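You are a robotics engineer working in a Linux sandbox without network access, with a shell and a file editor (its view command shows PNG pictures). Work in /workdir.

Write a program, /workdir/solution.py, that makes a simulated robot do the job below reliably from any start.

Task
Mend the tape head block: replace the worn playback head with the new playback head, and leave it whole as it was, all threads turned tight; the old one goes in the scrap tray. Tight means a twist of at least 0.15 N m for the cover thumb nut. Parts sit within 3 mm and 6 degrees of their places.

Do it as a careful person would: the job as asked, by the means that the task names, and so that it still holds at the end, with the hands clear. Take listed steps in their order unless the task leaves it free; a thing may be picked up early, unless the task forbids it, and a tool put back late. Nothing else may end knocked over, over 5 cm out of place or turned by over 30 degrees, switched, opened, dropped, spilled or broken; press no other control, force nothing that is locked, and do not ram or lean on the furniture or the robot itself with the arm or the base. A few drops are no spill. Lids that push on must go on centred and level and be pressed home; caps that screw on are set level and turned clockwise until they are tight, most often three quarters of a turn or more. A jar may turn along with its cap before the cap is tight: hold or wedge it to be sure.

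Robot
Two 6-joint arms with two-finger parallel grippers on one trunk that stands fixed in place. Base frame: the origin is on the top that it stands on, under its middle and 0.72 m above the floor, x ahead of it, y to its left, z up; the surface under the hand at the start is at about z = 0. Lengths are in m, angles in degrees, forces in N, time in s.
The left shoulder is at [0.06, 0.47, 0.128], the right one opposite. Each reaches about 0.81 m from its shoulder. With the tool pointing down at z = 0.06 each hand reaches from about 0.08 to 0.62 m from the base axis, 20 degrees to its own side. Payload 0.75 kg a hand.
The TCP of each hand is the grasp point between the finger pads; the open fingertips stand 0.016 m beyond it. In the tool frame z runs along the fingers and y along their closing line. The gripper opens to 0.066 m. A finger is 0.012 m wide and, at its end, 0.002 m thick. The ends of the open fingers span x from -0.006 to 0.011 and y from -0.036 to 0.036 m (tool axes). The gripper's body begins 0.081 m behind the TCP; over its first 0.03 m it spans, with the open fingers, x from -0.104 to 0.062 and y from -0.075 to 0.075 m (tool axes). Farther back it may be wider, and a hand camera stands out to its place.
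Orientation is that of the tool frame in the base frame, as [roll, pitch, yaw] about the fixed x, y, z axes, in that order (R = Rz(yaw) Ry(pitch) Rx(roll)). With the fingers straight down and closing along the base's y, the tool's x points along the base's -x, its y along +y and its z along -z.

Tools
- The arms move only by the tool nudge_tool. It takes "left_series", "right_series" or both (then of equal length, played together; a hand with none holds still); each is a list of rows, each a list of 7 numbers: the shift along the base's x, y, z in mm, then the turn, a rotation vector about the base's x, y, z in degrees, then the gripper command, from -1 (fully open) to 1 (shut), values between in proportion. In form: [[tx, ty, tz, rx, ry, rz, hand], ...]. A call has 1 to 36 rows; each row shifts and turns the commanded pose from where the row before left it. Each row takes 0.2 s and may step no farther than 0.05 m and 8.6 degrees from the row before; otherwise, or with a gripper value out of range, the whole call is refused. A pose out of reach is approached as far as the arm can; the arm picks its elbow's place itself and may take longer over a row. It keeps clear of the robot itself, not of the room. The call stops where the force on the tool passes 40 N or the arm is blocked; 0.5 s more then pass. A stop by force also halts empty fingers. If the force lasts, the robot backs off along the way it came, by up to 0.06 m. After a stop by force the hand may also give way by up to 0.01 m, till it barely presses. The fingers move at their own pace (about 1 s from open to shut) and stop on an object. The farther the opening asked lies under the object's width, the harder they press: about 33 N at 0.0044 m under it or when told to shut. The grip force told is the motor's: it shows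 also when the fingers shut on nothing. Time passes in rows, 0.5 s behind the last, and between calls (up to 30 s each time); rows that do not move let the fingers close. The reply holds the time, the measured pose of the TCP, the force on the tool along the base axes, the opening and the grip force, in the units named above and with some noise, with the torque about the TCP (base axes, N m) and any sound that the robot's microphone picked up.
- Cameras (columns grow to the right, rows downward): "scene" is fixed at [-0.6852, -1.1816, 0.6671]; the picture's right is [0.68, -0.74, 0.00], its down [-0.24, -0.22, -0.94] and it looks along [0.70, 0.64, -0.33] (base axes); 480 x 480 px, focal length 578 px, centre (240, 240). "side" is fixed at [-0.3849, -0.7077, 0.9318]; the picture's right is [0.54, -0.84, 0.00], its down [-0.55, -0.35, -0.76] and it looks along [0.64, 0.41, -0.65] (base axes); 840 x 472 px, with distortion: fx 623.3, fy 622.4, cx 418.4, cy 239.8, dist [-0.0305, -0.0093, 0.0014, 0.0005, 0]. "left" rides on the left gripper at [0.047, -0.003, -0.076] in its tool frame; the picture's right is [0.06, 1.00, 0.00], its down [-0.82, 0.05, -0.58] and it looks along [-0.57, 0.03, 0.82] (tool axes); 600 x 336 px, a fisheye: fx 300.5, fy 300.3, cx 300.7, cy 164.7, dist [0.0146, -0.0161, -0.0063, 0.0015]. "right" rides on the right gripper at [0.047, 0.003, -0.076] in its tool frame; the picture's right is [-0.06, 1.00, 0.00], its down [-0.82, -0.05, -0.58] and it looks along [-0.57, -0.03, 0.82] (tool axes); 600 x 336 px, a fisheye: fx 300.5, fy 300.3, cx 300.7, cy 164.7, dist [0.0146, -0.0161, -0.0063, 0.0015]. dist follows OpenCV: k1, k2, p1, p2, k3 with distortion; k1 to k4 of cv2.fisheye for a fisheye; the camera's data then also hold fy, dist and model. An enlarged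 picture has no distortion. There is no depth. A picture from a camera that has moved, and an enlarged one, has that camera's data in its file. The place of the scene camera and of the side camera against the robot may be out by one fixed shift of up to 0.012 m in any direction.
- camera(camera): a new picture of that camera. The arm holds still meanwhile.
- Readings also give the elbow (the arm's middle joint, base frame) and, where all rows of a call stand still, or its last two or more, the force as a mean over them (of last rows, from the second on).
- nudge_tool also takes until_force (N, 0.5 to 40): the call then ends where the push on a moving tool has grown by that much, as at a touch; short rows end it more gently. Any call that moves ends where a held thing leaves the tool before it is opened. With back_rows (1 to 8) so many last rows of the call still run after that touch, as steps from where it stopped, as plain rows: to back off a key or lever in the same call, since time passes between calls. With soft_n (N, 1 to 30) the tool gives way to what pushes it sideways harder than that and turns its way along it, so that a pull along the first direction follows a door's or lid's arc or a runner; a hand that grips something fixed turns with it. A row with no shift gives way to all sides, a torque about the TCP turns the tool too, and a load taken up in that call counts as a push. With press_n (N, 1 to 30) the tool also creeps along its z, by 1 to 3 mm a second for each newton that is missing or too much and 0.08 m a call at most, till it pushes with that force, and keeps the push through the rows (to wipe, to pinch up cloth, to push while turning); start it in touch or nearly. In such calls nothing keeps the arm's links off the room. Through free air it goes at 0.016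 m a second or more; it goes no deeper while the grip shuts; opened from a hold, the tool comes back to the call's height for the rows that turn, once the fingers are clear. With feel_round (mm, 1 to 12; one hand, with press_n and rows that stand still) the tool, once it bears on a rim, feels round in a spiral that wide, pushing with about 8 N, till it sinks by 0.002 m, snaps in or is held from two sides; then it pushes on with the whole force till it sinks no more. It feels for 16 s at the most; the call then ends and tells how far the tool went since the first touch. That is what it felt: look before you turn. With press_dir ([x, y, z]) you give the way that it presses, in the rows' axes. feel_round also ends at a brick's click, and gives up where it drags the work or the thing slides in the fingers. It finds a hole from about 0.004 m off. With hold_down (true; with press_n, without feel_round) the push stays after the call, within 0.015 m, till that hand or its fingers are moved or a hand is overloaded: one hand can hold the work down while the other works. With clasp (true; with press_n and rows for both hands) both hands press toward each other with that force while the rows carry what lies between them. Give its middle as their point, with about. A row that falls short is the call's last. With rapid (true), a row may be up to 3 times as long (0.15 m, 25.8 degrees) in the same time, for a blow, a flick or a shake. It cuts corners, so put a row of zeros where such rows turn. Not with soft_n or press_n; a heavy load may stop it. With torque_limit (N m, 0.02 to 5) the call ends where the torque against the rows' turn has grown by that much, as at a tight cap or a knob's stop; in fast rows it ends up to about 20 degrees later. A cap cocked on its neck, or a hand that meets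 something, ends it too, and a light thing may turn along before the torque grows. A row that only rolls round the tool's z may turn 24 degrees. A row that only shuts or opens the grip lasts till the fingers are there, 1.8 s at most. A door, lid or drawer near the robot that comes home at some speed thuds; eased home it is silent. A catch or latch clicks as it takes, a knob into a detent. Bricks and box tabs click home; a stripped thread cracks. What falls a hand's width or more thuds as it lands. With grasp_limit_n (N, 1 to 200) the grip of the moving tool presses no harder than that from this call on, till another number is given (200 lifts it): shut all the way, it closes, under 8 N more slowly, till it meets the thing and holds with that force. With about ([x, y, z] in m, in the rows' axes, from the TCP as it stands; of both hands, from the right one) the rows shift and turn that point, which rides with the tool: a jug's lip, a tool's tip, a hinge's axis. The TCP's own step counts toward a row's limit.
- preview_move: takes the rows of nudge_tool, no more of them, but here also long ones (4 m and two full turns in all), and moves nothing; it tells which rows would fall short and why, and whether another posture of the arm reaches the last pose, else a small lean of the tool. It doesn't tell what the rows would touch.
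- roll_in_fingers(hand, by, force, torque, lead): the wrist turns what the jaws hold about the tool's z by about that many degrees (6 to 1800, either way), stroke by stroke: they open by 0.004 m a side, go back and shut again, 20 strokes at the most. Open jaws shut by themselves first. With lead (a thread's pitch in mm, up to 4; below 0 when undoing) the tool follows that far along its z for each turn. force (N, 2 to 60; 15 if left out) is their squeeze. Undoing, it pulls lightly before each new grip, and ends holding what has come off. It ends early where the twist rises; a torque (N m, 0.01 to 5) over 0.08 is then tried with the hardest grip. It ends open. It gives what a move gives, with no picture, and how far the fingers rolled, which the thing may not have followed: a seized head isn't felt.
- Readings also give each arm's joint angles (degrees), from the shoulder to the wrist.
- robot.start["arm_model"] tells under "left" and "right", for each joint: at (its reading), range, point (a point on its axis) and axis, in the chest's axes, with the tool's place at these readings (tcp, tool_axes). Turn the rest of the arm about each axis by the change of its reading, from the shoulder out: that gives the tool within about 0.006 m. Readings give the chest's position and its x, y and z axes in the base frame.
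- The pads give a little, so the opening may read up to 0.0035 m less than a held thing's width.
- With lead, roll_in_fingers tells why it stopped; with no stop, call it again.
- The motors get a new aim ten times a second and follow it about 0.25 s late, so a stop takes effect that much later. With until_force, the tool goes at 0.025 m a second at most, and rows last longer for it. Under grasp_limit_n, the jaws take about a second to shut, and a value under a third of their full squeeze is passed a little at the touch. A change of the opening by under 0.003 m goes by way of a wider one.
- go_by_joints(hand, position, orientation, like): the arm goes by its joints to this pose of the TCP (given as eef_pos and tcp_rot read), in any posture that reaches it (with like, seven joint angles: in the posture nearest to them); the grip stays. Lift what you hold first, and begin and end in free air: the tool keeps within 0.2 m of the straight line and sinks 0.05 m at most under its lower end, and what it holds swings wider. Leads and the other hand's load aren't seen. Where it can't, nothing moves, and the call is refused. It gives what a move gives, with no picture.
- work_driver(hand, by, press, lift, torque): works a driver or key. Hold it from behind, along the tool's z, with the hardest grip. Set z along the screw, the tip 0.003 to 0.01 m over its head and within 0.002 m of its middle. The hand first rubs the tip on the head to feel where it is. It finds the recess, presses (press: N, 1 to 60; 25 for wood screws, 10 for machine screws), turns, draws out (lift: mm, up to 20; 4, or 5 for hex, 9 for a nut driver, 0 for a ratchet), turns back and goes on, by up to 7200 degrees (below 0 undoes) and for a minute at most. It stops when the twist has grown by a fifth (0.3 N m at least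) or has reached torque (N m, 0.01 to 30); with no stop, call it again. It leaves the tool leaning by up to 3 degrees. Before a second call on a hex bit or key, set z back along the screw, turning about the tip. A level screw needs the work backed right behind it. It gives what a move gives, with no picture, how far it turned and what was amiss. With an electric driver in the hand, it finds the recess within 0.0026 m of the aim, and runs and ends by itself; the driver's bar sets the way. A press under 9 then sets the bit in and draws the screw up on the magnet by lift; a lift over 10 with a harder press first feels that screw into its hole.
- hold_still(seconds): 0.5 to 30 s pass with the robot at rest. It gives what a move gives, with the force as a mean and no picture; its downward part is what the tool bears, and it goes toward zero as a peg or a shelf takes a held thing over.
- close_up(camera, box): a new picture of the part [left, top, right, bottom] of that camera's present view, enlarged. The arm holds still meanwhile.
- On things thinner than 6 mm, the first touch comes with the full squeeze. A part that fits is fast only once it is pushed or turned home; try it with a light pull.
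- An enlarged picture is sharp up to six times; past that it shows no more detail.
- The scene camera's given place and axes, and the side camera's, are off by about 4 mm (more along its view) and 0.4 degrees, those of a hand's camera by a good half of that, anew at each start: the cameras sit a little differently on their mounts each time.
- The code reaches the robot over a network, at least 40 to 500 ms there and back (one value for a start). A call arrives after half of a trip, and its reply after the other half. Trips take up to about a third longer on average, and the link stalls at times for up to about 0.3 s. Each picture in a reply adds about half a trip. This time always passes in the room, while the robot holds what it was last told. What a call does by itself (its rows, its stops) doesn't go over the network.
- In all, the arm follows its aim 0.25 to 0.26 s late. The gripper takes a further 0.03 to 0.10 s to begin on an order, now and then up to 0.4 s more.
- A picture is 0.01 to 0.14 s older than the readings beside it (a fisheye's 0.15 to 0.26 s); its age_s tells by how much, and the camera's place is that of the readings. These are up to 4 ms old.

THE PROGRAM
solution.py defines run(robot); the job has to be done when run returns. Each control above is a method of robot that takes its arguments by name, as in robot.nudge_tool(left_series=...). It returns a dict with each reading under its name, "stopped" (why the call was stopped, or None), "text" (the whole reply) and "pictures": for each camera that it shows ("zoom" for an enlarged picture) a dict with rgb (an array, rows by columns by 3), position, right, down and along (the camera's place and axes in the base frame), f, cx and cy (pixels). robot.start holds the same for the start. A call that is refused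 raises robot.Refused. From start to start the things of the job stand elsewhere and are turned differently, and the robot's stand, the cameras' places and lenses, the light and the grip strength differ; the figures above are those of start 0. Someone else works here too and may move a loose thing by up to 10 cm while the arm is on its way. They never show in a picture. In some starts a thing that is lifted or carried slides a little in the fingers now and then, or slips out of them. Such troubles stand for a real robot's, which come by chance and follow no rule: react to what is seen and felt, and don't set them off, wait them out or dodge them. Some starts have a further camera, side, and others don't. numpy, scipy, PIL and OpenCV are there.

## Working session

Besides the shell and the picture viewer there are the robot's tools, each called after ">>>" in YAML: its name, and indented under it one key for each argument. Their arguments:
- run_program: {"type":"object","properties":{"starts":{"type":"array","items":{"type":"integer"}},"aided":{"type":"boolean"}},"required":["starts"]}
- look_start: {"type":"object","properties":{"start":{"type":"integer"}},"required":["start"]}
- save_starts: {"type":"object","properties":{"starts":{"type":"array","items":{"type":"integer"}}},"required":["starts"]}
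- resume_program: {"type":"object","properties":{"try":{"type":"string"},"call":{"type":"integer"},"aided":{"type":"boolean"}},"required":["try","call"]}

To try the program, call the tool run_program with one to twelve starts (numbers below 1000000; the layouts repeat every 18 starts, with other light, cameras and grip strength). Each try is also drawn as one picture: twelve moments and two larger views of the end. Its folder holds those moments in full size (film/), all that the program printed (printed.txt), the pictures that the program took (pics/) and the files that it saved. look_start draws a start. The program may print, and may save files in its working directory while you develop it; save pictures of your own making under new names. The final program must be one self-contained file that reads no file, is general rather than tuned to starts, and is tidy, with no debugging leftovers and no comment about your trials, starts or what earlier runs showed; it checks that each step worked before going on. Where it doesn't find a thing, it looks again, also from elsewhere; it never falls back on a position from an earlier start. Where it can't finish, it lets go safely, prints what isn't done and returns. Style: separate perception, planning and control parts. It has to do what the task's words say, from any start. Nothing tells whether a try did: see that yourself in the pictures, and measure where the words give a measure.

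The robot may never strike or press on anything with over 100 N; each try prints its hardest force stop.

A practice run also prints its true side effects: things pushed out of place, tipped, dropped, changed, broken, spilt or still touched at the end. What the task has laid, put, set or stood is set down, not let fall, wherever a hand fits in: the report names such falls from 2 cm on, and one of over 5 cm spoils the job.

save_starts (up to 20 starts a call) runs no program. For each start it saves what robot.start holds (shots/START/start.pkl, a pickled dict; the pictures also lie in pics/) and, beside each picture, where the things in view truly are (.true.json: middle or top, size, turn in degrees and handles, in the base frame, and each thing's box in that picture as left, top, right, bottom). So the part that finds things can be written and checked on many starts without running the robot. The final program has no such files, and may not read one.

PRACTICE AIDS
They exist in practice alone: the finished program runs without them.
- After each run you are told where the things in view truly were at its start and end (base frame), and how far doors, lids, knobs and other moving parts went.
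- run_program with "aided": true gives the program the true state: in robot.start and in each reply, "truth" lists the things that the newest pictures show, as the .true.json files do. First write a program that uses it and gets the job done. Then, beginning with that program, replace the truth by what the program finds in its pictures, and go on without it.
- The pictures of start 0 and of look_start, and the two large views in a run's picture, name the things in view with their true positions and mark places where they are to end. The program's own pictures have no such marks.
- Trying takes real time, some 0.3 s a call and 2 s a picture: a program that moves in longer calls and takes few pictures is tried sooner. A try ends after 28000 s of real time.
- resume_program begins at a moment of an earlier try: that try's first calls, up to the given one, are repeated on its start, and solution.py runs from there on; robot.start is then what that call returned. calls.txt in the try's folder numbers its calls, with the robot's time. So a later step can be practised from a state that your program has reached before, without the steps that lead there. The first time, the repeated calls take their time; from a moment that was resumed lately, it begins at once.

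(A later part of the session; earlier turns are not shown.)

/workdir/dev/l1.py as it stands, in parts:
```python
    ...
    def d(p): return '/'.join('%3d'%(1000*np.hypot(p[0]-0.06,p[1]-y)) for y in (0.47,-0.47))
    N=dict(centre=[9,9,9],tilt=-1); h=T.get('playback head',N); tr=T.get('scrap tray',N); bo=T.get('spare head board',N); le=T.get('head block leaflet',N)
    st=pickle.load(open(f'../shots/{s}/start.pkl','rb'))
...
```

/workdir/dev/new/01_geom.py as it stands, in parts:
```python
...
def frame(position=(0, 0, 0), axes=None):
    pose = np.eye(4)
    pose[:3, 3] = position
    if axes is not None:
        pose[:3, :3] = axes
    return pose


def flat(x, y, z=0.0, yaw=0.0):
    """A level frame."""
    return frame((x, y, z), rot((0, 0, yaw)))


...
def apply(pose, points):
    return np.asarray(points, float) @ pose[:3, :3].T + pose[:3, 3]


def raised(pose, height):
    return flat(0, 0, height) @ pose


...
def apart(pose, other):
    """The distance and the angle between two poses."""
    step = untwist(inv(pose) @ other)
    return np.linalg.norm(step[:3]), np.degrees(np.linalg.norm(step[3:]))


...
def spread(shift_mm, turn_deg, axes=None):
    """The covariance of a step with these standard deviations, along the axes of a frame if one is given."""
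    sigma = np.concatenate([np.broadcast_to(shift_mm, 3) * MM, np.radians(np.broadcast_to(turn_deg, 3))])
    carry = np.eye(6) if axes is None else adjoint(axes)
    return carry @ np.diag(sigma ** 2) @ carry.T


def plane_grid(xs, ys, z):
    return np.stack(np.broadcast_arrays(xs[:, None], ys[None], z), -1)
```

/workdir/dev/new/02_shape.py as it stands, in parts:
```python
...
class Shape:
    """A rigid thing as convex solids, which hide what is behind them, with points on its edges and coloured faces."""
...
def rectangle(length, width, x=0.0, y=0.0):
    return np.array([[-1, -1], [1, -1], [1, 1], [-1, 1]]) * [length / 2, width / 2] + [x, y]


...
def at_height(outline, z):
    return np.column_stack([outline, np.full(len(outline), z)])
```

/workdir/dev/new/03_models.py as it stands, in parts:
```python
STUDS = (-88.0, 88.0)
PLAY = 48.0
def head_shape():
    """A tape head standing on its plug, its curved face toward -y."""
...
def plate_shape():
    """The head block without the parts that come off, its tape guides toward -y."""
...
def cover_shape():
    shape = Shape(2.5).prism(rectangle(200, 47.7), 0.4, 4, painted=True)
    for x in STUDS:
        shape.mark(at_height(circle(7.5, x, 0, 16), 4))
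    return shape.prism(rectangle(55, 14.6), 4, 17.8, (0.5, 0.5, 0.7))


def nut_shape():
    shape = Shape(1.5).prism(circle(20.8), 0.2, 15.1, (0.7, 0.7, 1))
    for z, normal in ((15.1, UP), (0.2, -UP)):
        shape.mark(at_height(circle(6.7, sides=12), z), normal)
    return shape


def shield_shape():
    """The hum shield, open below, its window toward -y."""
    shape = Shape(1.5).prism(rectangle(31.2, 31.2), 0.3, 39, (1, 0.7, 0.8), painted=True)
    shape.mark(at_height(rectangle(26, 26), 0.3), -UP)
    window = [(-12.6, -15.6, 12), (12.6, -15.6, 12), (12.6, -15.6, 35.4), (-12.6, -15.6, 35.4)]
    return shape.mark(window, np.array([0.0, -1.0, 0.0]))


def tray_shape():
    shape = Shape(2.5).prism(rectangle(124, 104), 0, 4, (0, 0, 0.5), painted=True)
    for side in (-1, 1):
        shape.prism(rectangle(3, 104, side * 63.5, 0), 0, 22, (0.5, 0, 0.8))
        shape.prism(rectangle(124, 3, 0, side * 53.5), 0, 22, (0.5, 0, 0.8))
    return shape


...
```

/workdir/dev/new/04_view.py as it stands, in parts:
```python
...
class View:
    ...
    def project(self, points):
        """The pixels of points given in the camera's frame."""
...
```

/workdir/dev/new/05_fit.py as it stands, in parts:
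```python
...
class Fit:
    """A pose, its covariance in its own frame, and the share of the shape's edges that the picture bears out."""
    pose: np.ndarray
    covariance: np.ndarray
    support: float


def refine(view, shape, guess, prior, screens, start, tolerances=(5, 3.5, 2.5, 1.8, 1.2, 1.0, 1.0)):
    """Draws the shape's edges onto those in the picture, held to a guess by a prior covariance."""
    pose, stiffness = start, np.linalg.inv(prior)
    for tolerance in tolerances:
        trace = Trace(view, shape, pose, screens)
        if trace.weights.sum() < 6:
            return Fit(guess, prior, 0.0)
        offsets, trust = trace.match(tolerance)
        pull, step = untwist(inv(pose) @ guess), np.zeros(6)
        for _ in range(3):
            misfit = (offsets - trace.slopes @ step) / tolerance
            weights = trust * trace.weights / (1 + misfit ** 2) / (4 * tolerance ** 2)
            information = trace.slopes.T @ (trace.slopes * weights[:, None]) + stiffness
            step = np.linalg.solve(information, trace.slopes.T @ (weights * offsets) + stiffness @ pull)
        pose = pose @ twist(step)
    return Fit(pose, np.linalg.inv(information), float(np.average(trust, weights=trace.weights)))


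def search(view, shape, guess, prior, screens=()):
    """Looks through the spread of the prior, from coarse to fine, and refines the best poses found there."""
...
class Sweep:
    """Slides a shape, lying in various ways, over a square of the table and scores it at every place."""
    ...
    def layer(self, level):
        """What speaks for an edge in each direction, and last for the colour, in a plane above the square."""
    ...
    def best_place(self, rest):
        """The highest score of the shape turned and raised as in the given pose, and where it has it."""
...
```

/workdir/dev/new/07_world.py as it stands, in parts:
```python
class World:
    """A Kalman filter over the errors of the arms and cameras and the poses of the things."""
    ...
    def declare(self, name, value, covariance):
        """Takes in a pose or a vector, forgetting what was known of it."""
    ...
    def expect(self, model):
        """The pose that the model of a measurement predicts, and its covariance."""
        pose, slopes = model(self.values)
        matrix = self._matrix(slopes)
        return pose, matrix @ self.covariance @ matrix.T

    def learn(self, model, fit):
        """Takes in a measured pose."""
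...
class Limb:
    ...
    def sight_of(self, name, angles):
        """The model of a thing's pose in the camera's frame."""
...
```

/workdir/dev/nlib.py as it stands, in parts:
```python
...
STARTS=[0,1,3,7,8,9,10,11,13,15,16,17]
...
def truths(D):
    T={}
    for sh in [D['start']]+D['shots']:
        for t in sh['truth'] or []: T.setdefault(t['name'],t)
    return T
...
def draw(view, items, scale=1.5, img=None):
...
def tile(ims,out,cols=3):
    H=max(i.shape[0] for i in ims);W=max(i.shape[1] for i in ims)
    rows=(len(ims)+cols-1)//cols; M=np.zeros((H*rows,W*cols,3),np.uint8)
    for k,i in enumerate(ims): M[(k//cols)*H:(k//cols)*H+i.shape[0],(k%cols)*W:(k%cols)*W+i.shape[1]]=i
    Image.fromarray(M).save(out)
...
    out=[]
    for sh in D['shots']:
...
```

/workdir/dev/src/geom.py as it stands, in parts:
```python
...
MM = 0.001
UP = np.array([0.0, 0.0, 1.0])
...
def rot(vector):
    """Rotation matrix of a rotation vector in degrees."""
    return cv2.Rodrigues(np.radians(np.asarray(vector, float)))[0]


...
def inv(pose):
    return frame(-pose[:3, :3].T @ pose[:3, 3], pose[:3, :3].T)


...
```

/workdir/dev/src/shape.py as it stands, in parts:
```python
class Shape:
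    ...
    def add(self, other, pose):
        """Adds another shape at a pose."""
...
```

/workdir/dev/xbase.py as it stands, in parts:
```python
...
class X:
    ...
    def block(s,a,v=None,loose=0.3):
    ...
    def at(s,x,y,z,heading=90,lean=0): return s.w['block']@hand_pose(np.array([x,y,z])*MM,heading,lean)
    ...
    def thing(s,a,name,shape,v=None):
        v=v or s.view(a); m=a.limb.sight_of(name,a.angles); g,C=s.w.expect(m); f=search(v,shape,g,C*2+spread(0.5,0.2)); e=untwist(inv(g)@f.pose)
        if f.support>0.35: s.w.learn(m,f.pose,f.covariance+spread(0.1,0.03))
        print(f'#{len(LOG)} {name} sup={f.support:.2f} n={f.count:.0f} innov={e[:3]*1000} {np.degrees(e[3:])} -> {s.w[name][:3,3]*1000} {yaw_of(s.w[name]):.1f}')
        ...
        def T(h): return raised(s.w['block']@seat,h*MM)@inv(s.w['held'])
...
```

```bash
            in_camera = inv(values[self.mount]) @ values[name]
            return in_camera, {name: np.eye(6), self.mount: -adjoint(inv(in_camera))}
        return model

    def sight_of_fingers(self, values):
        return inv(values[self.mount]), {self.mount: -adjoint(values[self.mount])}


class Look(View):
    """A picture from a hand's camera, with the readings of its arm."""

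    def __init__(self, picture, limb, angles, gap):
        super().__init__(picture)
        self.limb, self.angles, self.gap = limb, angles, gap
        self.block_fingers(inv(limb.world[limb.mount]), gap)

    @property
    def camera(self):
        return self.limb.tool(self.angles) @ self.limb.world[self.limb.mount]

    def colour(self, name):
        return self.likeness(name, self.limb.table_colour)

    def at(self, image, points):
        """The image's values at a grid of points in the room, and which of these points the picture shows."""
        pixels = self.project(apply(inv(self.camera), points))
        return sample(image, pixels), self.shows(pixels)
E
cat > ../nlib.py <<'E'
import json, glob, pickle, os, sys, time
from PIL import Image
_here=os.path.dirname(os.path.abspath(__file__))
for _n in sorted(glob.glob(_here+'/new/*.py')):
    exec(compile(open(_n).read(), _n,'exec'))
np.set_printoptions(precision=2, suppress=True, linewidth=200)
STARTS=[0,1,3,7,8,9,10,11,13,15,16,17]
def load(s): return pickle.load(open(f'/workdir/runs/015_start{s}/shots.pkl','rb'))
def truths(D):
    T={}
    for sh in [D['start']]+D['shots']:
        for t in sh['truth'] or []: T.setdefault(t['name'],t)
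    return T
def yaw_of(p): return float(np.degrees(np.arctan2(p[1,0],p[0,0])))
def rgb_of(v): return np.clip(v.tone**2-8,0,255).astype(np.uint8)
def draw(view, items, scale=1.5, img=None):
    im=cv2.resize(rgb_of(view) if img is None else img,None,fx=scale,fy=scale,interpolation=cv2.INTER_CUBIC)
    for it in items:
        shape,pose,col=it[:3]
        t=Trace(view,shape,pose,it[3] if len(it)>3 else ())
        for p in t.pixels:
            q=((p+0.5)*scale-0.5)*16
            cv2.circle(im,(int(q[0]),int(q[1])),10,col,-1,cv2.LINE_AA,4)
    return im
def tile(ims,out,cols=3):
    H=max(i.shape[0] for i in ims);W=max(i.shape[1] for i in ims)
    rows=(len(ims)+cols-1)//cols; M=np.zeros((H*rows,W*cols,3),np.uint8)
    for k,i in enumerate(ims): M[(k//cols)*H:(k//cols)*H+i.shape[0],(k%cols)*W:(k%cols)*W+i.shape[1]]=i
    Image.fromarray(M).save(out)
def looks_of(D):
    w=World(); L={h:Limb(h,D['start'],w) for h in ('left','right')}
    out=[]
    for sh in D['shots']:
        q=sh['angles']*([-1,1,1,-1,1,-1] if sh['side']=='left' else 1)
        k=Look(sh['pic'],L[sh['side']],q,sh['gap']); k.tag=sh['tag']; out.append(k)
    return w,L,out
E
cd ..; python - <<'E'
from nlib import *
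D=load(9); w,L,ks=looks_of(D)
for h in L:
    c=L[h].chain; T=tool_reading(D['start'],h); q=c.inverse(T); print(h,q,D['start'][h+'_joint angles'],apart(c.forward(q),T),c.crook,c.upper,c.fore,c.hand)
for k in ks[:4]: print(apart(k.camera,k.pose_as_read))
q=np.array([20,10,70,30,60,-100.]); print(c.inverse(np.array([c.forward(q)]*2)))
A=flat(.1,.2,.3,30)@frame((0,0,0),rot((20,30,10))); s=np.array([1,2,3,4,5,6])*1e-5; print(untwist(A@twist(s)@inv(A))*1e5,adjoint(A)@s*1e5)
E
```

```text
6377
left [-50.51   9.18  78.82  -0.13  92.63 -50.41] [50.5, 9.2, 0.0, 78.8, 0.1, 92.7, 50.4] (np.float64(1.0385185452638061e-16), np.float64(9.362314828999395e-15)) 11.222733615447202 0.3059094473859871 0.30004134715068853 0.19981373826641652
right [-0.1  -4.06 96.06 -0.   88.5  -0.2 ] [-0.1, -4.1, 0.0, 96.0, 0.0, 88.6, -0.2] (np.float64(5.551115123125783e-17), np.float64(3.986696267581795e-16)) 11.226668813107501 0.30586967813106286 0.2999774824882694 0.1997081370400315
(np.float64(0.0007166035079389389), np.float64(0.05916226295272334))
(np.float64(0.00011030159781534889), np.float64(0.04962403479019339))
(np.float64(0.0006683001132546546), np.float64(0.06351313111412395))
(np.float64(0.0007240537588542931), np.float64(0.0738006137538475))
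[[  20.   10.   70.   30.   60. -100.]
 [  20.   10.   70.   30.   60. -100.]]
[0.35 2.74 2.69 3.34 6.49 4.87] [0.35 2.74 2.69 3.34 6.49 4.87]
```

```bash
cd /workdir/dev && cat > new/08_things.py <<'E'
@dataclass(eq=False)
class Grip:
    """The tool's pose in a part's frame, how wide the part is there, and how poor a hold that makes."""
    pose: np.ndarray
    width: float
    cost: float = 0.0

    @property
    def from_above(self):
        return self.pose[2, 2] < -0.95


def grips(height, widths, leans):
    """Grips round a point on a part's axis; widths gives the part's width and a cost for each heading of the hand."""
    return [Grip(hand_pose([0, 0, height * MM], heading, lean) @ flat(-3 * MM, 0, -12.5 * MM), width * MM, cost)
            for heading, (width, cost) in widths.items() for lean in leans]


def hand_pose(position, heading, lean=0.0):
    """The tool pointing down, its camera looking along the heading; a lean tips the fingers that way."""
    return frame(position, rot((0, 0, heading)) @ rot((0, -lean, 0)) @ np.diag([-1.0, 1.0, -1.0]))


class Thing:
    """Something on the table; its pose is kept in the world's filter under its name."""

    def __init__(self, name, shape, colour, rests=(((0, 0, 0), 360),)):
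        """Each rest is a turn that lays the thing on one of its faces, and the yaw after which it then looks alike."""
        self.name, self.shape, self.colour = name, shape, colour
        self.state = 'lost'
        self.rests = []
        for turn, period in rests:
            corners = shape.corners @ rot(turn).T
            low, high = corners.min(0), corners.max(0)
            self.rests.append((frame(-np.append((low + high)[:2] / 2, low[2] * any(turn)), rot(turn)), period))

    @property
    def size(self):
        return np.ptp(self.shape.corners, axis=0)

    def lies(self):
        """The poses about the origin that a picture can tell apart."""
        step = np.clip(np.degrees(8 * MM / self.size.max()), 4, 10)
        return [flat(0, 0, 0, yaw) @ rest for rest, period in self.rests for yaw in np.arange(0, period, step)]


class Part(Thing):
    """A thing that the hands move. It is seated on the block, loose on the table, held or lost."""

    def __init__(self, name, shape, colour, rests, holds, seat, depth):
        """The depth is how far above its seat the part first meets the block."""
        super().__init__(name, shape, colour, rests)
        self.grips, self.seat, self.depth = holds, flat(*np.array(seat) * MM), depth * MM
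        self.rise = 0.0
        self.state = 'seated'


class Bench:
    """The things of the job and what is known of them."""

    def __init__(self):
        self.world = World()
        any_face = [(turn, 360) for turn in ((0, 0, 0), (90, 0, 0), (-90, 0, 0), (0, 90, 0), (0, -90, 0), (180, 0, 0))]
        leans = (0, 25, -25, 40, -40, 90, -90, 140, -140, 180)
        head_grips = grips(22.5, {90: (21, 0), -90: (21, 0), 0: (21, 2), 180: (21, 2)}, leans)
        self.worn, self.new = (Part(name, head_shape(), colour, any_face, head_grips, (PLAY, 0, 19), 7)
                               for name, colour in (('worn head', 'brown'), ('new head', 'blue')))
        self.new.state = 'lost'
        shield_grips = grips(31.5, {90: (30, 0), -90: (30, 0), 0: (30, 2), 180: (30, 2)}, leans)
        self.shield = Part('hum shield', shield_shape(), 'brass', any_face, shield_grips, (PLAY, 0, 17), 34)
        cover_grips = grips(10.5, {0: (15, 0), 180: (15, 0)}, (0, 25, -25))
        self.cover = Part('cover', cover_shape(), 'teal', [((0, 0, 0), 180)], cover_grips, (0, 0, 58), 16)
        nut_grips = grips(8.5, {heading: (20.5, 0) for heading in range(0, 360, 30)}, (0, 40, -40, 90, -90))
        self.nuts = [Part(name, nut_shape(), None, [((0, 0, 0), 1), ((90, 0, 0), 180)], nut_grips, (x, 0, 62), 12)
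                     for name, x in zip(('first nut', 'second nut'), STUDS)]
        self.parts = [self.worn, self.new, self.shield, self.cover, *self.nuts]
        self.tray = Thing('scrap tray', tray_shape(), 'red', [((0, 0, 0), 180)])
        self.plate = plate_shape()
        self.block = Thing('head block', self.plate, 'teal')
        self.rebuild()

    def rebuild(self):
        """Makes the block's shape that of the plate with the parts that are on it now."""
        self.block.shape = self.block_without(None)

    def block_without(self, absent):
        shape = Shape(self.plate.spacing / MM).add(self.plate, np.eye(4))
        for part in self.parts:
            if part.state == 'seated' and part is not absent:
                shape.add(part.shape, raised(part.seat, part.rise), painted=part is self.cover)
        return shape

    def mark(self, part, state):
        part.state = state
        self.rebuild()

    def pose(self, thing):
        if thing.state == 'seated':
            return self.world[self.block.name] @ raised(thing.seat, thing.rise)
        return self.world[thing.name]

    def standing(self):
        """The things whose places on the table are known."""
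        return [thing for thing in (self.block, self.tray, *self.parts) if thing.state == 'loose']
E
cat > t9.py <<'E'
from nlib import *
def tint(looks):
    for limb in {k.limb for k in looks}:
        got=[]
        for k in looks:
            if k.limb is limb and k.tag=='out':
                P=plane_grid(np.arange(0.1,0.4,0.01),np.arange(-0.35,0.35,0.01),0.0)
                v,ok=k.at(np.dstack([k.chroma,k.light]),P); got.append(v[ok])
        got=np.vstack(got); c=np.median(got,0)
        near=np.linalg.norm(got[:,:2]-c[:2],axis=1)<0.08
        limb.table_colour=np.median(got[near],0)
if __name__=='__main__':
  ims=[]
  for s in STARTS:
    D=load(s); w,L,ks=looks_of(D); tint(ks); B=Bench(); T=truths(D)
    for tag,th in (('playback head',B.new),('scrap tray',B.tray),('head block plate',B.block)):
        tot=0; out=[]
        for k in ks:
            if k.tag!=tag: continue
            t0=time.time(); lies=th.lies(); c=np.array(T[tag]['centre'])*[1,1,0]
            sw=Sweep(k,k.camera,k.colour(th.colour),th.shape,c,0.04)
            r=[sw.best_place(l) for l in lies]; sc=np.array([a for a,b in r]); i=sc.argmax(); tot=tot+sc
            P=flat(*r[i][1])@lies[i]
            f=search(k,th.shape,inv(k.camera)@P,spread((2,2,6),(3,3,4),inv(lies[i])))
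            out.append(f'{k.limb.side[0]} i={i} sc={sc[i]*1000:.0f} yaw={yaw_of(P):.0f} sup={f.support:.2f} t={time.time()-t0:.1f}')
            if th is B.new:
                im=draw(k,[(th.shape,f.pose,(0,255,0))],1.5); p=np.clip((k.project(f.pose[:3,3])*1.5).astype(int),110,790); ims.append(im[p[1]-110:p[1]+110,p[0]-110:p[0]+110])
        if th is B.new: out.append(str((tot.reshape(6,-1).max(1)*1000).round()))
        print(s,tag,T[tag]['yaw'],' | '.join(out))
  tile(ims,'/tmp/m1.png',6)
E
python t9.py
```

```text
0 playback head 35.0 r i=3 sc=77 yaw=30 sup=0.62 t=1.3 | r i=3 sc=66 yaw=30 sup=0.55 t=1.2 | [143.  25.  23.  15.  13.  46.]
0 scrap tray -101.0 l i=21 sc=535 yaw=84 sup=0.67 t=0.7
0 head block plate -97.0 l i=66 sc=457 yaw=-96 sup=0.78 t=1.6 | r i=66 sc=376 yaw=-96 sup=0.81 t=0.9
1 playback head 143.0 l i=15 sc=52 yaw=150 sup=0.52 t=0.7 | l i=14 sc=63 yaw=140 sup=0.60 t=0.8 | [114.  15.  14.   9.  14.  30.]
1 scrap tray 31.0 l i=8 sc=716 yaw=32 sup=0.69 t=0.3
1 head block plate 72.0 l i=18 sc=457 yaw=72 sup=0.77 t=1.0 | r i=63 sc=730 yaw=-108 sup=0.64 t=1.1
3 playback head 42.0 r i=152 sc=39 yaw=80 sup=0.58 t=0.7 | r i=152 sc=51 yaw=80 sup=0.66 t=0.8 | [53. 70. 70. 55. 90. 72.]
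3 scrap tray -80.0 l i=25 sc=556 yaw=100 sup=0.70 t=0.3
3 head block plate -98.0 l i=20 sc=985 yaw=80 sup=0.72 t=1.3 | r i=64 sc=388 yaw=-104 sup=0.75 t=0.9
7 playback head 35.0 r i=3 sc=63 yaw=30 sup=0.48 t=0.6 | r i=3 sc=61 yaw=30 sup=0.44 t=0.8 | [124.  39.  30.  35.  34.  44.]
7 scrap tray -98.0 l i=20 sc=659 yaw=80 sup=0.72 t=0.6
7 head block plate -42.0 l i=79 sc=757 yaw=-44 sup=0.71 t=1.0 | r i=35 sc=416 yaw=140 sup=0.70 t=0.9
8 playback head -128.0 r i=23 sc=73 yaw=-130 sup=0.71 t=0.8 | r i=23 sc=60 yaw=-130 sup=0.68 t=0.9 | [133.  36.  32.  24.  30.  32.]
8 scrap tray -104.0 l i=17 sc=463 yaw=68 sup=0.65 t=0.3
8 head block plate -89.0 l i=66 sc=545 yaw=-96 sup=0.79 t=1.3 | r i=23 sc=406 yaw=92 sup=0.70 t=1.2
9 playback head 163.0 l i=70 sc=26 yaw=-20 sup=0.53 t=0.6 | l i=88 sc=37 yaw=160 sup=0.58 t=0.8 | [17. 56. 57. 42. 39. 49.]
9 scrap tray 96.0 l i=24 sc=659 yaw=96 sup=0.71 t=0.4
9 head block plate 32.0 l i=8 sc=714 yaw=32 sup=0.73 t=1.2 | r i=8 sc=478 yaw=32 sup=0.79 t=1.3
10 playback head -166.0 l i=20 sc=78 yaw=-160 sup=0.61 t=0.6 | l i=20 sc=81 yaw=-160 sup=0.67 t=0.8 | [159.  28.  27.  21.  18.  59.]
10 scrap tray -90.0 l i=24 sc=578 yaw=96 sup=0.63 t=0.5
10 head block plate -95.0 l i=68 sc=401 yaw=-88 sup=0.76 t=1.4 | r i=66 sc=382 yaw=-96 sup=0.83 t=1.0
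11 playback head -4.0 r i=147 sc=45 yaw=30 sup=0.55 t=0.7 | r i=84 sc=35 yaw=120 sup=0.47 t=0.8 | [61. 69. 72. 49. 79. 66.]
11 scrap tray -73.0 l i=27 sc=547 yaw=108 sup=0.73 t=0.3
11 head block plate -99.0 l i=65 sc=452 yaw=-100 sup=0.79 t=1.2 | r i=65 sc=391 yaw=-100 sup=0.77 t=1.1
13 playback head -47.0 r i=31 sc=70 yaw=-50 sup=0.72 t=0.6 | r i=32 sc=81 yaw=-40 sup=0.66 t=0.9 | [149.  38.  40.  30.  44.  48.]
13 scrap tray -85.0 l i=25 sc=516 yaw=100 sup=0.63 t=0.3
13 head block plate -127.0 l i=59 sc=561 yaw=-124 sup=0.63 t=1.2 | r i=59 sc=375 yaw=-124 sup=0.77 t=1.1
15 playback head 159.0 r i=16 sc=67 yaw=160 sup=0.68 t=0.6 | r i=16 sc=66 yaw=160 sup=0.69 t=0.8 | [133.  18.  20.  16.  12.  37.]
15 scrap tray -92.0 l i=22 sc=527 yaw=88 sup=0.68 t=0.6
15 head block plate -106.0 l i=63 sc=738 yaw=-108 sup=0.82 t=1.3 | r i=63 sc=343 yaw=-108 sup=0.81 t=1.2
16 playback head 96.0 r i=100 sc=61 yaw=-80 sup=0.65 t=0.8 | r i=46 sc=43 yaw=100 sup=0.60 t=1.0 | [ 68.  99. 101.  84.  85.  81.]
16 scrap tray -85.0 l i=24 sc=533 yaw=96 sup=0.68 t=0.3
16 head block plate -85.0 l i=69 sc=362 yaw=-84 sup=0.76 t=1.3 | r i=69 sc=537 yaw=-84 sup=0.80 t=1.2
17 playback head -23.0 l i=34 sc=62 yaw=-20 sup=0.74 t=0.8 | l i=34 sc=70 yaw=-20 sup=0.65 t=1.0 | [132.  16.  17.  13.  14.  44.]
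17 scrap tray 124.0 l i=32 sc=554 yaw=128 sup=0.74 t=0.4
17 head block plate -26.0 l i=84 sc=439 yaw=-24 sup=0.77 t=1.3 | r i=83 sc=902 yaw=-28 sup=0.71 t=1.3
```

View /tmp/m1.png

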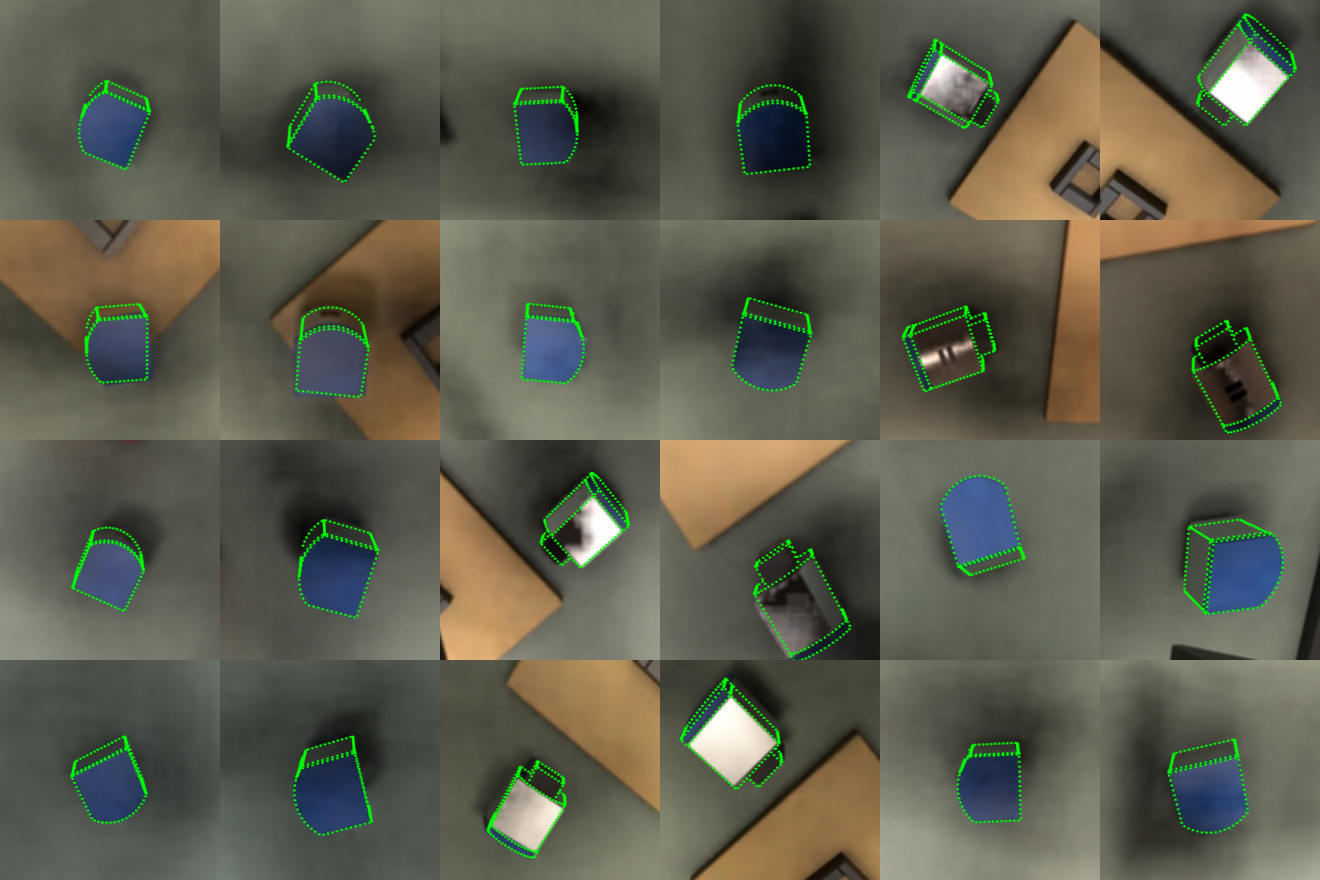

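```bash
cd /workdir/dev && python - <<'E'
import re
p='new/05_fit.py'; s=open(p).read()
s=s.replace('''    support: float

''','''    support: float = 0.0
    length: float = 0.0

    @property
    def evidence(self):
        return (self.support - 0.35) * self.length

''',1)
s=s.replace("return Fit(guess, prior, 0.0)","return Fit(guess, prior)")
s=s.replace("    return Fit(pose, np.linalg.inv(information), float(np.average(trust, weights=trace.weights)))","    return Fit(pose, np.linalg.inv(information), np.average(trust, weights=trace.weights), trace.weights.sum())")
open(p,'w').write(s)
E
cat > new/09_terrain.py <<'E'
class Terrain:
    """Maps of the table top: where it is bare, and how high things may stand on it."""
    CELL = 4 * MM
    ORIGIN = np.array([-0.24, -0.8])
    POINTS = plane_grid(ORIGIN[0] + CELL * np.arange(270), ORIGIN[1] + CELL * np.arange(401), 0.0)
    CEILINGS = {'dark': 0.08, 'teal': 0.06, 'red': 0.025, 'wood': 0.02, 'table': 0.0}
    TALLEST = 0.27

    def __init__(self, bench, shoulders):
        self.bench = bench
        self.robot = np.where(self.distance_to((0, 0)) < 0.05, 1.0, 0.0)
        for shoulder in shoulders:
            self.robot[self.distance_to(shoulder) < 0.065] = 0.2
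        self.ceiling = np.full(self.robot.shape, np.inf)
        self.explained = self.robot > 0

    def distance_to(self, point):
        return np.linalg.norm(self.POINTS[..., :2] - point[:2], axis=2)

    def at(self, layer, points):
        cells = np.rint((points[..., :2] - self.ORIGIN) / self.CELL).astype(np.int32)
        return layer[np.clip(cells[..., 0], 0, layer.shape[0] - 1), np.clip(cells[..., 1], 0, layer.shape[1] - 1)]

    def distances(self, mask):
        """How far each cell lies from the nearest one in the mask."""
        return ndimage.distance_transform_edt(~mask) * self.CELL

    def chart(self, looks):
        """Gives each cell the lowest height that fits the colour it has in any of the pictures."""
        self.ceiling[:] = np.inf
        for look in looks:
            colours, shown = look.at(np.dstack([look.colour(name) for name in self.CEILINGS]), self.POINTS)
            for colour, ceiling in zip(np.moveaxis(colours, 2, 0), self.CEILINGS.values()):
                patches = ndimage.binary_opening(shown & (colour > 0.5), np.ones((3, 3)))
                self.ceiling[patches] = np.minimum(self.ceiling[patches], ceiling)
        patches, count = ndimage.label(self.ceiling == 0)
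        areas = np.bincount(patches.ravel(), minlength=count + 1) * self.CELL ** 2
        self.ceiling[(patches > 0) & (areas[patches] < 0.005)] = np.inf

    def relief(self, things):
        """The heights of some things whose places are known."""
        heights = np.zeros(self.robot.shape)
        for thing in things:
            for *_, corners in thing.shape.solids:
                corners = apply(self.bench.pose(thing), corners)
                cells = np.rint((corners[:, 1::-1] - self.ORIGIN[::-1]) / self.CELL).astype(np.int32)
                solid = cv2.fillConvexPoly(np.zeros(heights.shape), cv2.convexHull(cells), corners[:, 2].max())
                heights = np.maximum(heights, solid)
        return heights

    def explain(self, thing):
        """Puts down to a thing that has been found whatever the pictures showed around it."""
        self.explained |= self.distances(self.relief([thing]) > 0) < 0.015 + thing.size[2] / 2

    def occupy(self, point, radius):
        self.ceiling[(self.distance_to(point) < radius) & (self.ceiling == 0)] = 0.035

    def known(self, without=()):
        """The heights of the robot and of the things of the job."""
        return np.maximum(self.robot, self.relief([thing for thing in self.bench.standing() if thing not in without]))

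    def feared(self):
        """The heights of all else, taking whatever has no known colour to rise steeply from its rim."""
        ceiling = np.where(self.explained, 0.0, self.ceiling)
        depth = np.where(ceiling < 0.07, 0.0, self.distances(np.isfinite(ceiling)))
        return np.where(np.isfinite(ceiling), ceiling, np.minimum(0.02 + 4 * depth, self.TALLEST))

    def room(self, without=()):
        """How far each cell lies from anything that is not bare table."""
        return self.distances((self.ceiling > 0) | (self.known(without) > 0))

    def leads(self, thing, looks):
        """The places, likeliest first, where the pictures show a patch of the thing's colour and size."""
        points = self.POINTS + UP * thing.size[2] * 0.7
        table = ndimage.binary_fill_holes(self.distances(self.ceiling == 0) < 0.04)
        others = self.relief([other for other in self.bench.standing() if other is not thing])
        size = np.sqrt(thing.size[0] * thing.size[1]) / self.CELL
        scores = np.zeros(self.robot.shape)
        for look in looks:
            colour, shown = look.at(cv2.GaussianBlur(look.colour(thing.colour), (0, 0), 1.5), points)
            inner, outer = (ndimage.gaussian_filter(colour * shown, size * share) for share in (0.25, 0.8))
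            scores = np.maximum(scores, (inner - 1.5 * outer) * table * (others < 0.02))
        peaks = (scores == ndimage.maximum_filter(scores, int(size) + 10)) & (scores > 0.02)
        return self.POINTS[peaks][np.argsort(-scores[peaks])]
E
cat > t10.py <<'E'
from t9 import *
def calibrate(w,L,ks,B,T):
    t=T['head block plate']; w.declare(B.block.name,flat(*t['centre'][:2],0,t['yaw']),spread((3,3,0.3),(0.05,0.05,1))); B.block.state='loose'
    for k in ks:
        if k.tag=='head block plate':
            m=k.limb.sight_of(B.block.name,k.angles); g,C=w.expect(m); f=search(k,B.block.shape,g,2*C); w.learn(m,f)
ims=[]
for s in STARTS:
    D=load(s); w,L,ks=looks_of(D); tint(ks); B=Bench(); B.world=w; T=truths(D)
    outs=[k for k in ks if k.tag=='out']
    t0=time.time(); te=Terrain(B,[l.chain.shoulder for l in L.values()]); te.chart(outs)
    def rep(th,tag):
        ld=te.leads(th,outs); return f"{tag[:5]} {[int(1000*np.hypot(*(p-T[tag]['centre'])[:2])) for p in ld[:4]]}"
    o=[rep(B.block,'head block plate')]
    calibrate(w,L,ks,B,T); te.chart(outs); te.explain(B.block)
    o+=[rep(B.tray,'scrap tray'),rep(B.new,'playback head')]
    print(s,*o,'t %.1f'%(time.time()-t0))
    H=np.maximum(te.feared(),te.known()); im=cv2.applyColorMap(np.clip(H/0.27*255,0,255).astype(np.uint8),cv2.COLORMAP_TURBO)[...,::-1].copy()
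    im[te.room()>0]=(200,220,200); im[te.room()>0.04]=(255,255,255)
    t=T.get('head block leaflet')
    if t:
        c=apply(flat(*t['centre'][:2],0,t['yaw']),at_height(rectangle(.42,.193),0)); cv2.polylines(im,[np.rint((c[:,1::-1]-te.ORIGIN[::-1])/te.CELL).astype(np.int32)],True,(255,0,255))
    ims.append(cv2.resize(im[::-1,::-1],None,fx=1.3,fy=1.3,interpolation=cv2.INTER_NEAREST))
tile(ims,'/tmp/m1.png',3)
E
python t10.py
```

```text
0 head  [35, 692] scrap [6, 634, 492, 638] playb [7, 661] t 3.6
1 head  [80] scrap [4] playb [5] t 2.8
3 head  [7, 425] scrap [4, 587, 536, 930] playb [18, 844] t 4.0
7 head  [16, 458] scrap [11, 630, 508, 638] playb [9, 42, 808, 753] t 3.2
8 head  [71, 52, 466] scrap [4, 535, 482, 945] playb [4, 404, 518, 554] t 3.0
9 head  [68, 588] scrap [10] playb [30] t 3.3
10 head  [88, 639] scrap [12, 942, 636, 551] playb [3, 555] t 3.1
11 head  [52, 500] scrap [10, 622, 972, 545] playb [418, 517, 481, 856] t 2.9
13 head  [46] scrap [5, 581, 471, 551] playb [8, 459, 880, 237] t 3.1
15 head  [28, 514] scrap [13, 954, 590, 505] playb [2, 241, 374, 701] t 3.4
16 head  [40, 548] scrap [12, 940, 566, 510] playb [9] t 3.6
17 head  [61, 582] scrap [6, 545] playb [14] t 3.0
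```

View /tmp/m1.png

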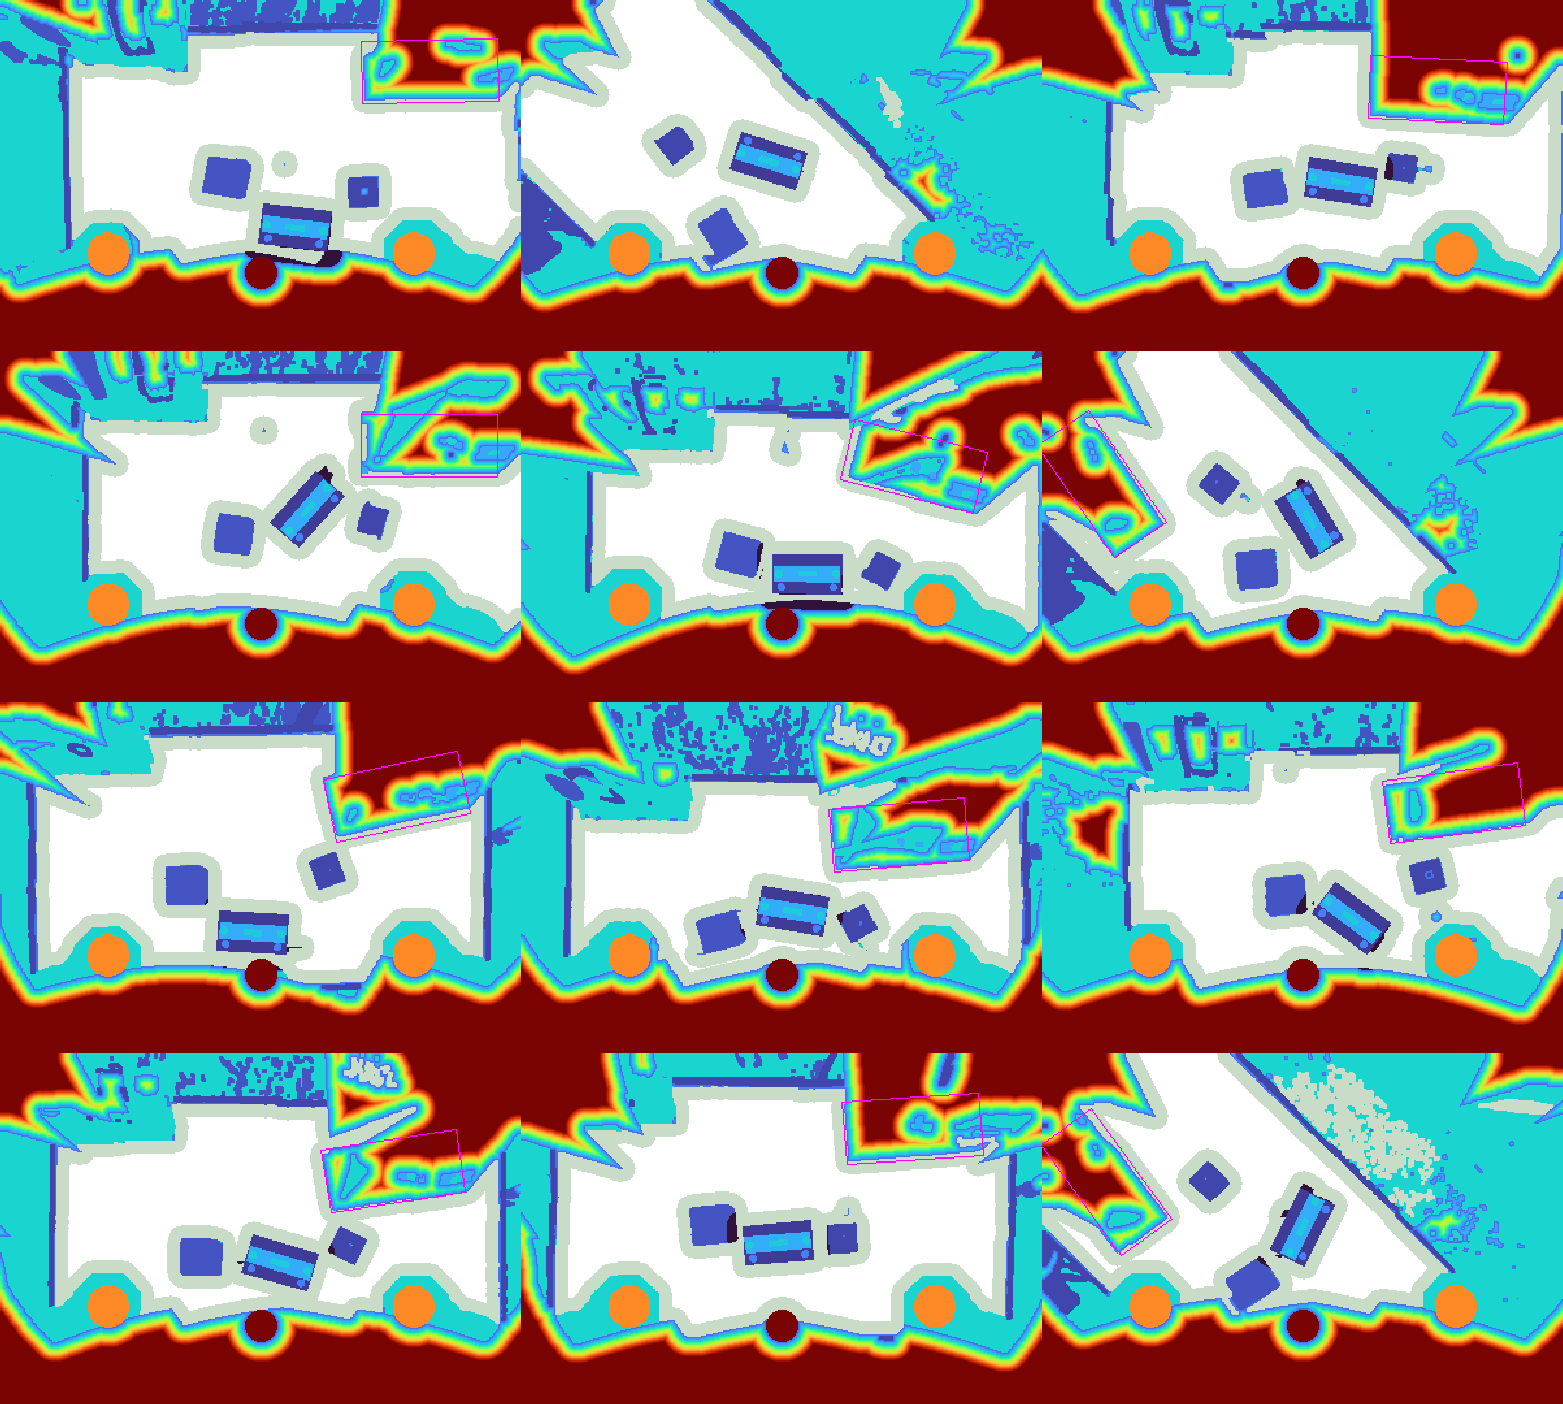

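```bash
cd /workdir/dev && cat > t11.py <<'E'
from t9 import *
ims=[]
for s in (11,8,17,15):
    D=load(s); w,L,ks=looks_of(D); tint(ks); B=Bench(); B.world=w
    te=Terrain(B,[]); M=np.zeros(te.robot.shape)
    for k in ks:
        if k.tag=='out':
            v,ok=k.at(k.light/k.limb.table_colour[2],te.POINTS); M=np.maximum(M,v*ok)
    M=ndimage.uniform_filter(M,9)
    ims.append(cv2.resize(cv2.applyColorMap((np.clip(np.floor(M*10)/12,0,1)*255).astype(np.uint8),cv2.COLORMAP_TURBO)[::-1,::-1,::-1],(600,336)))
D=load(11)
ims+=[sh['pic']['rgb'] for sh in D['shots'] if sh['tag']=='out'][3:5]
tile(ims,'/tmp/m1.png',2)
E
python t11.py
```

```text
(no output)
```

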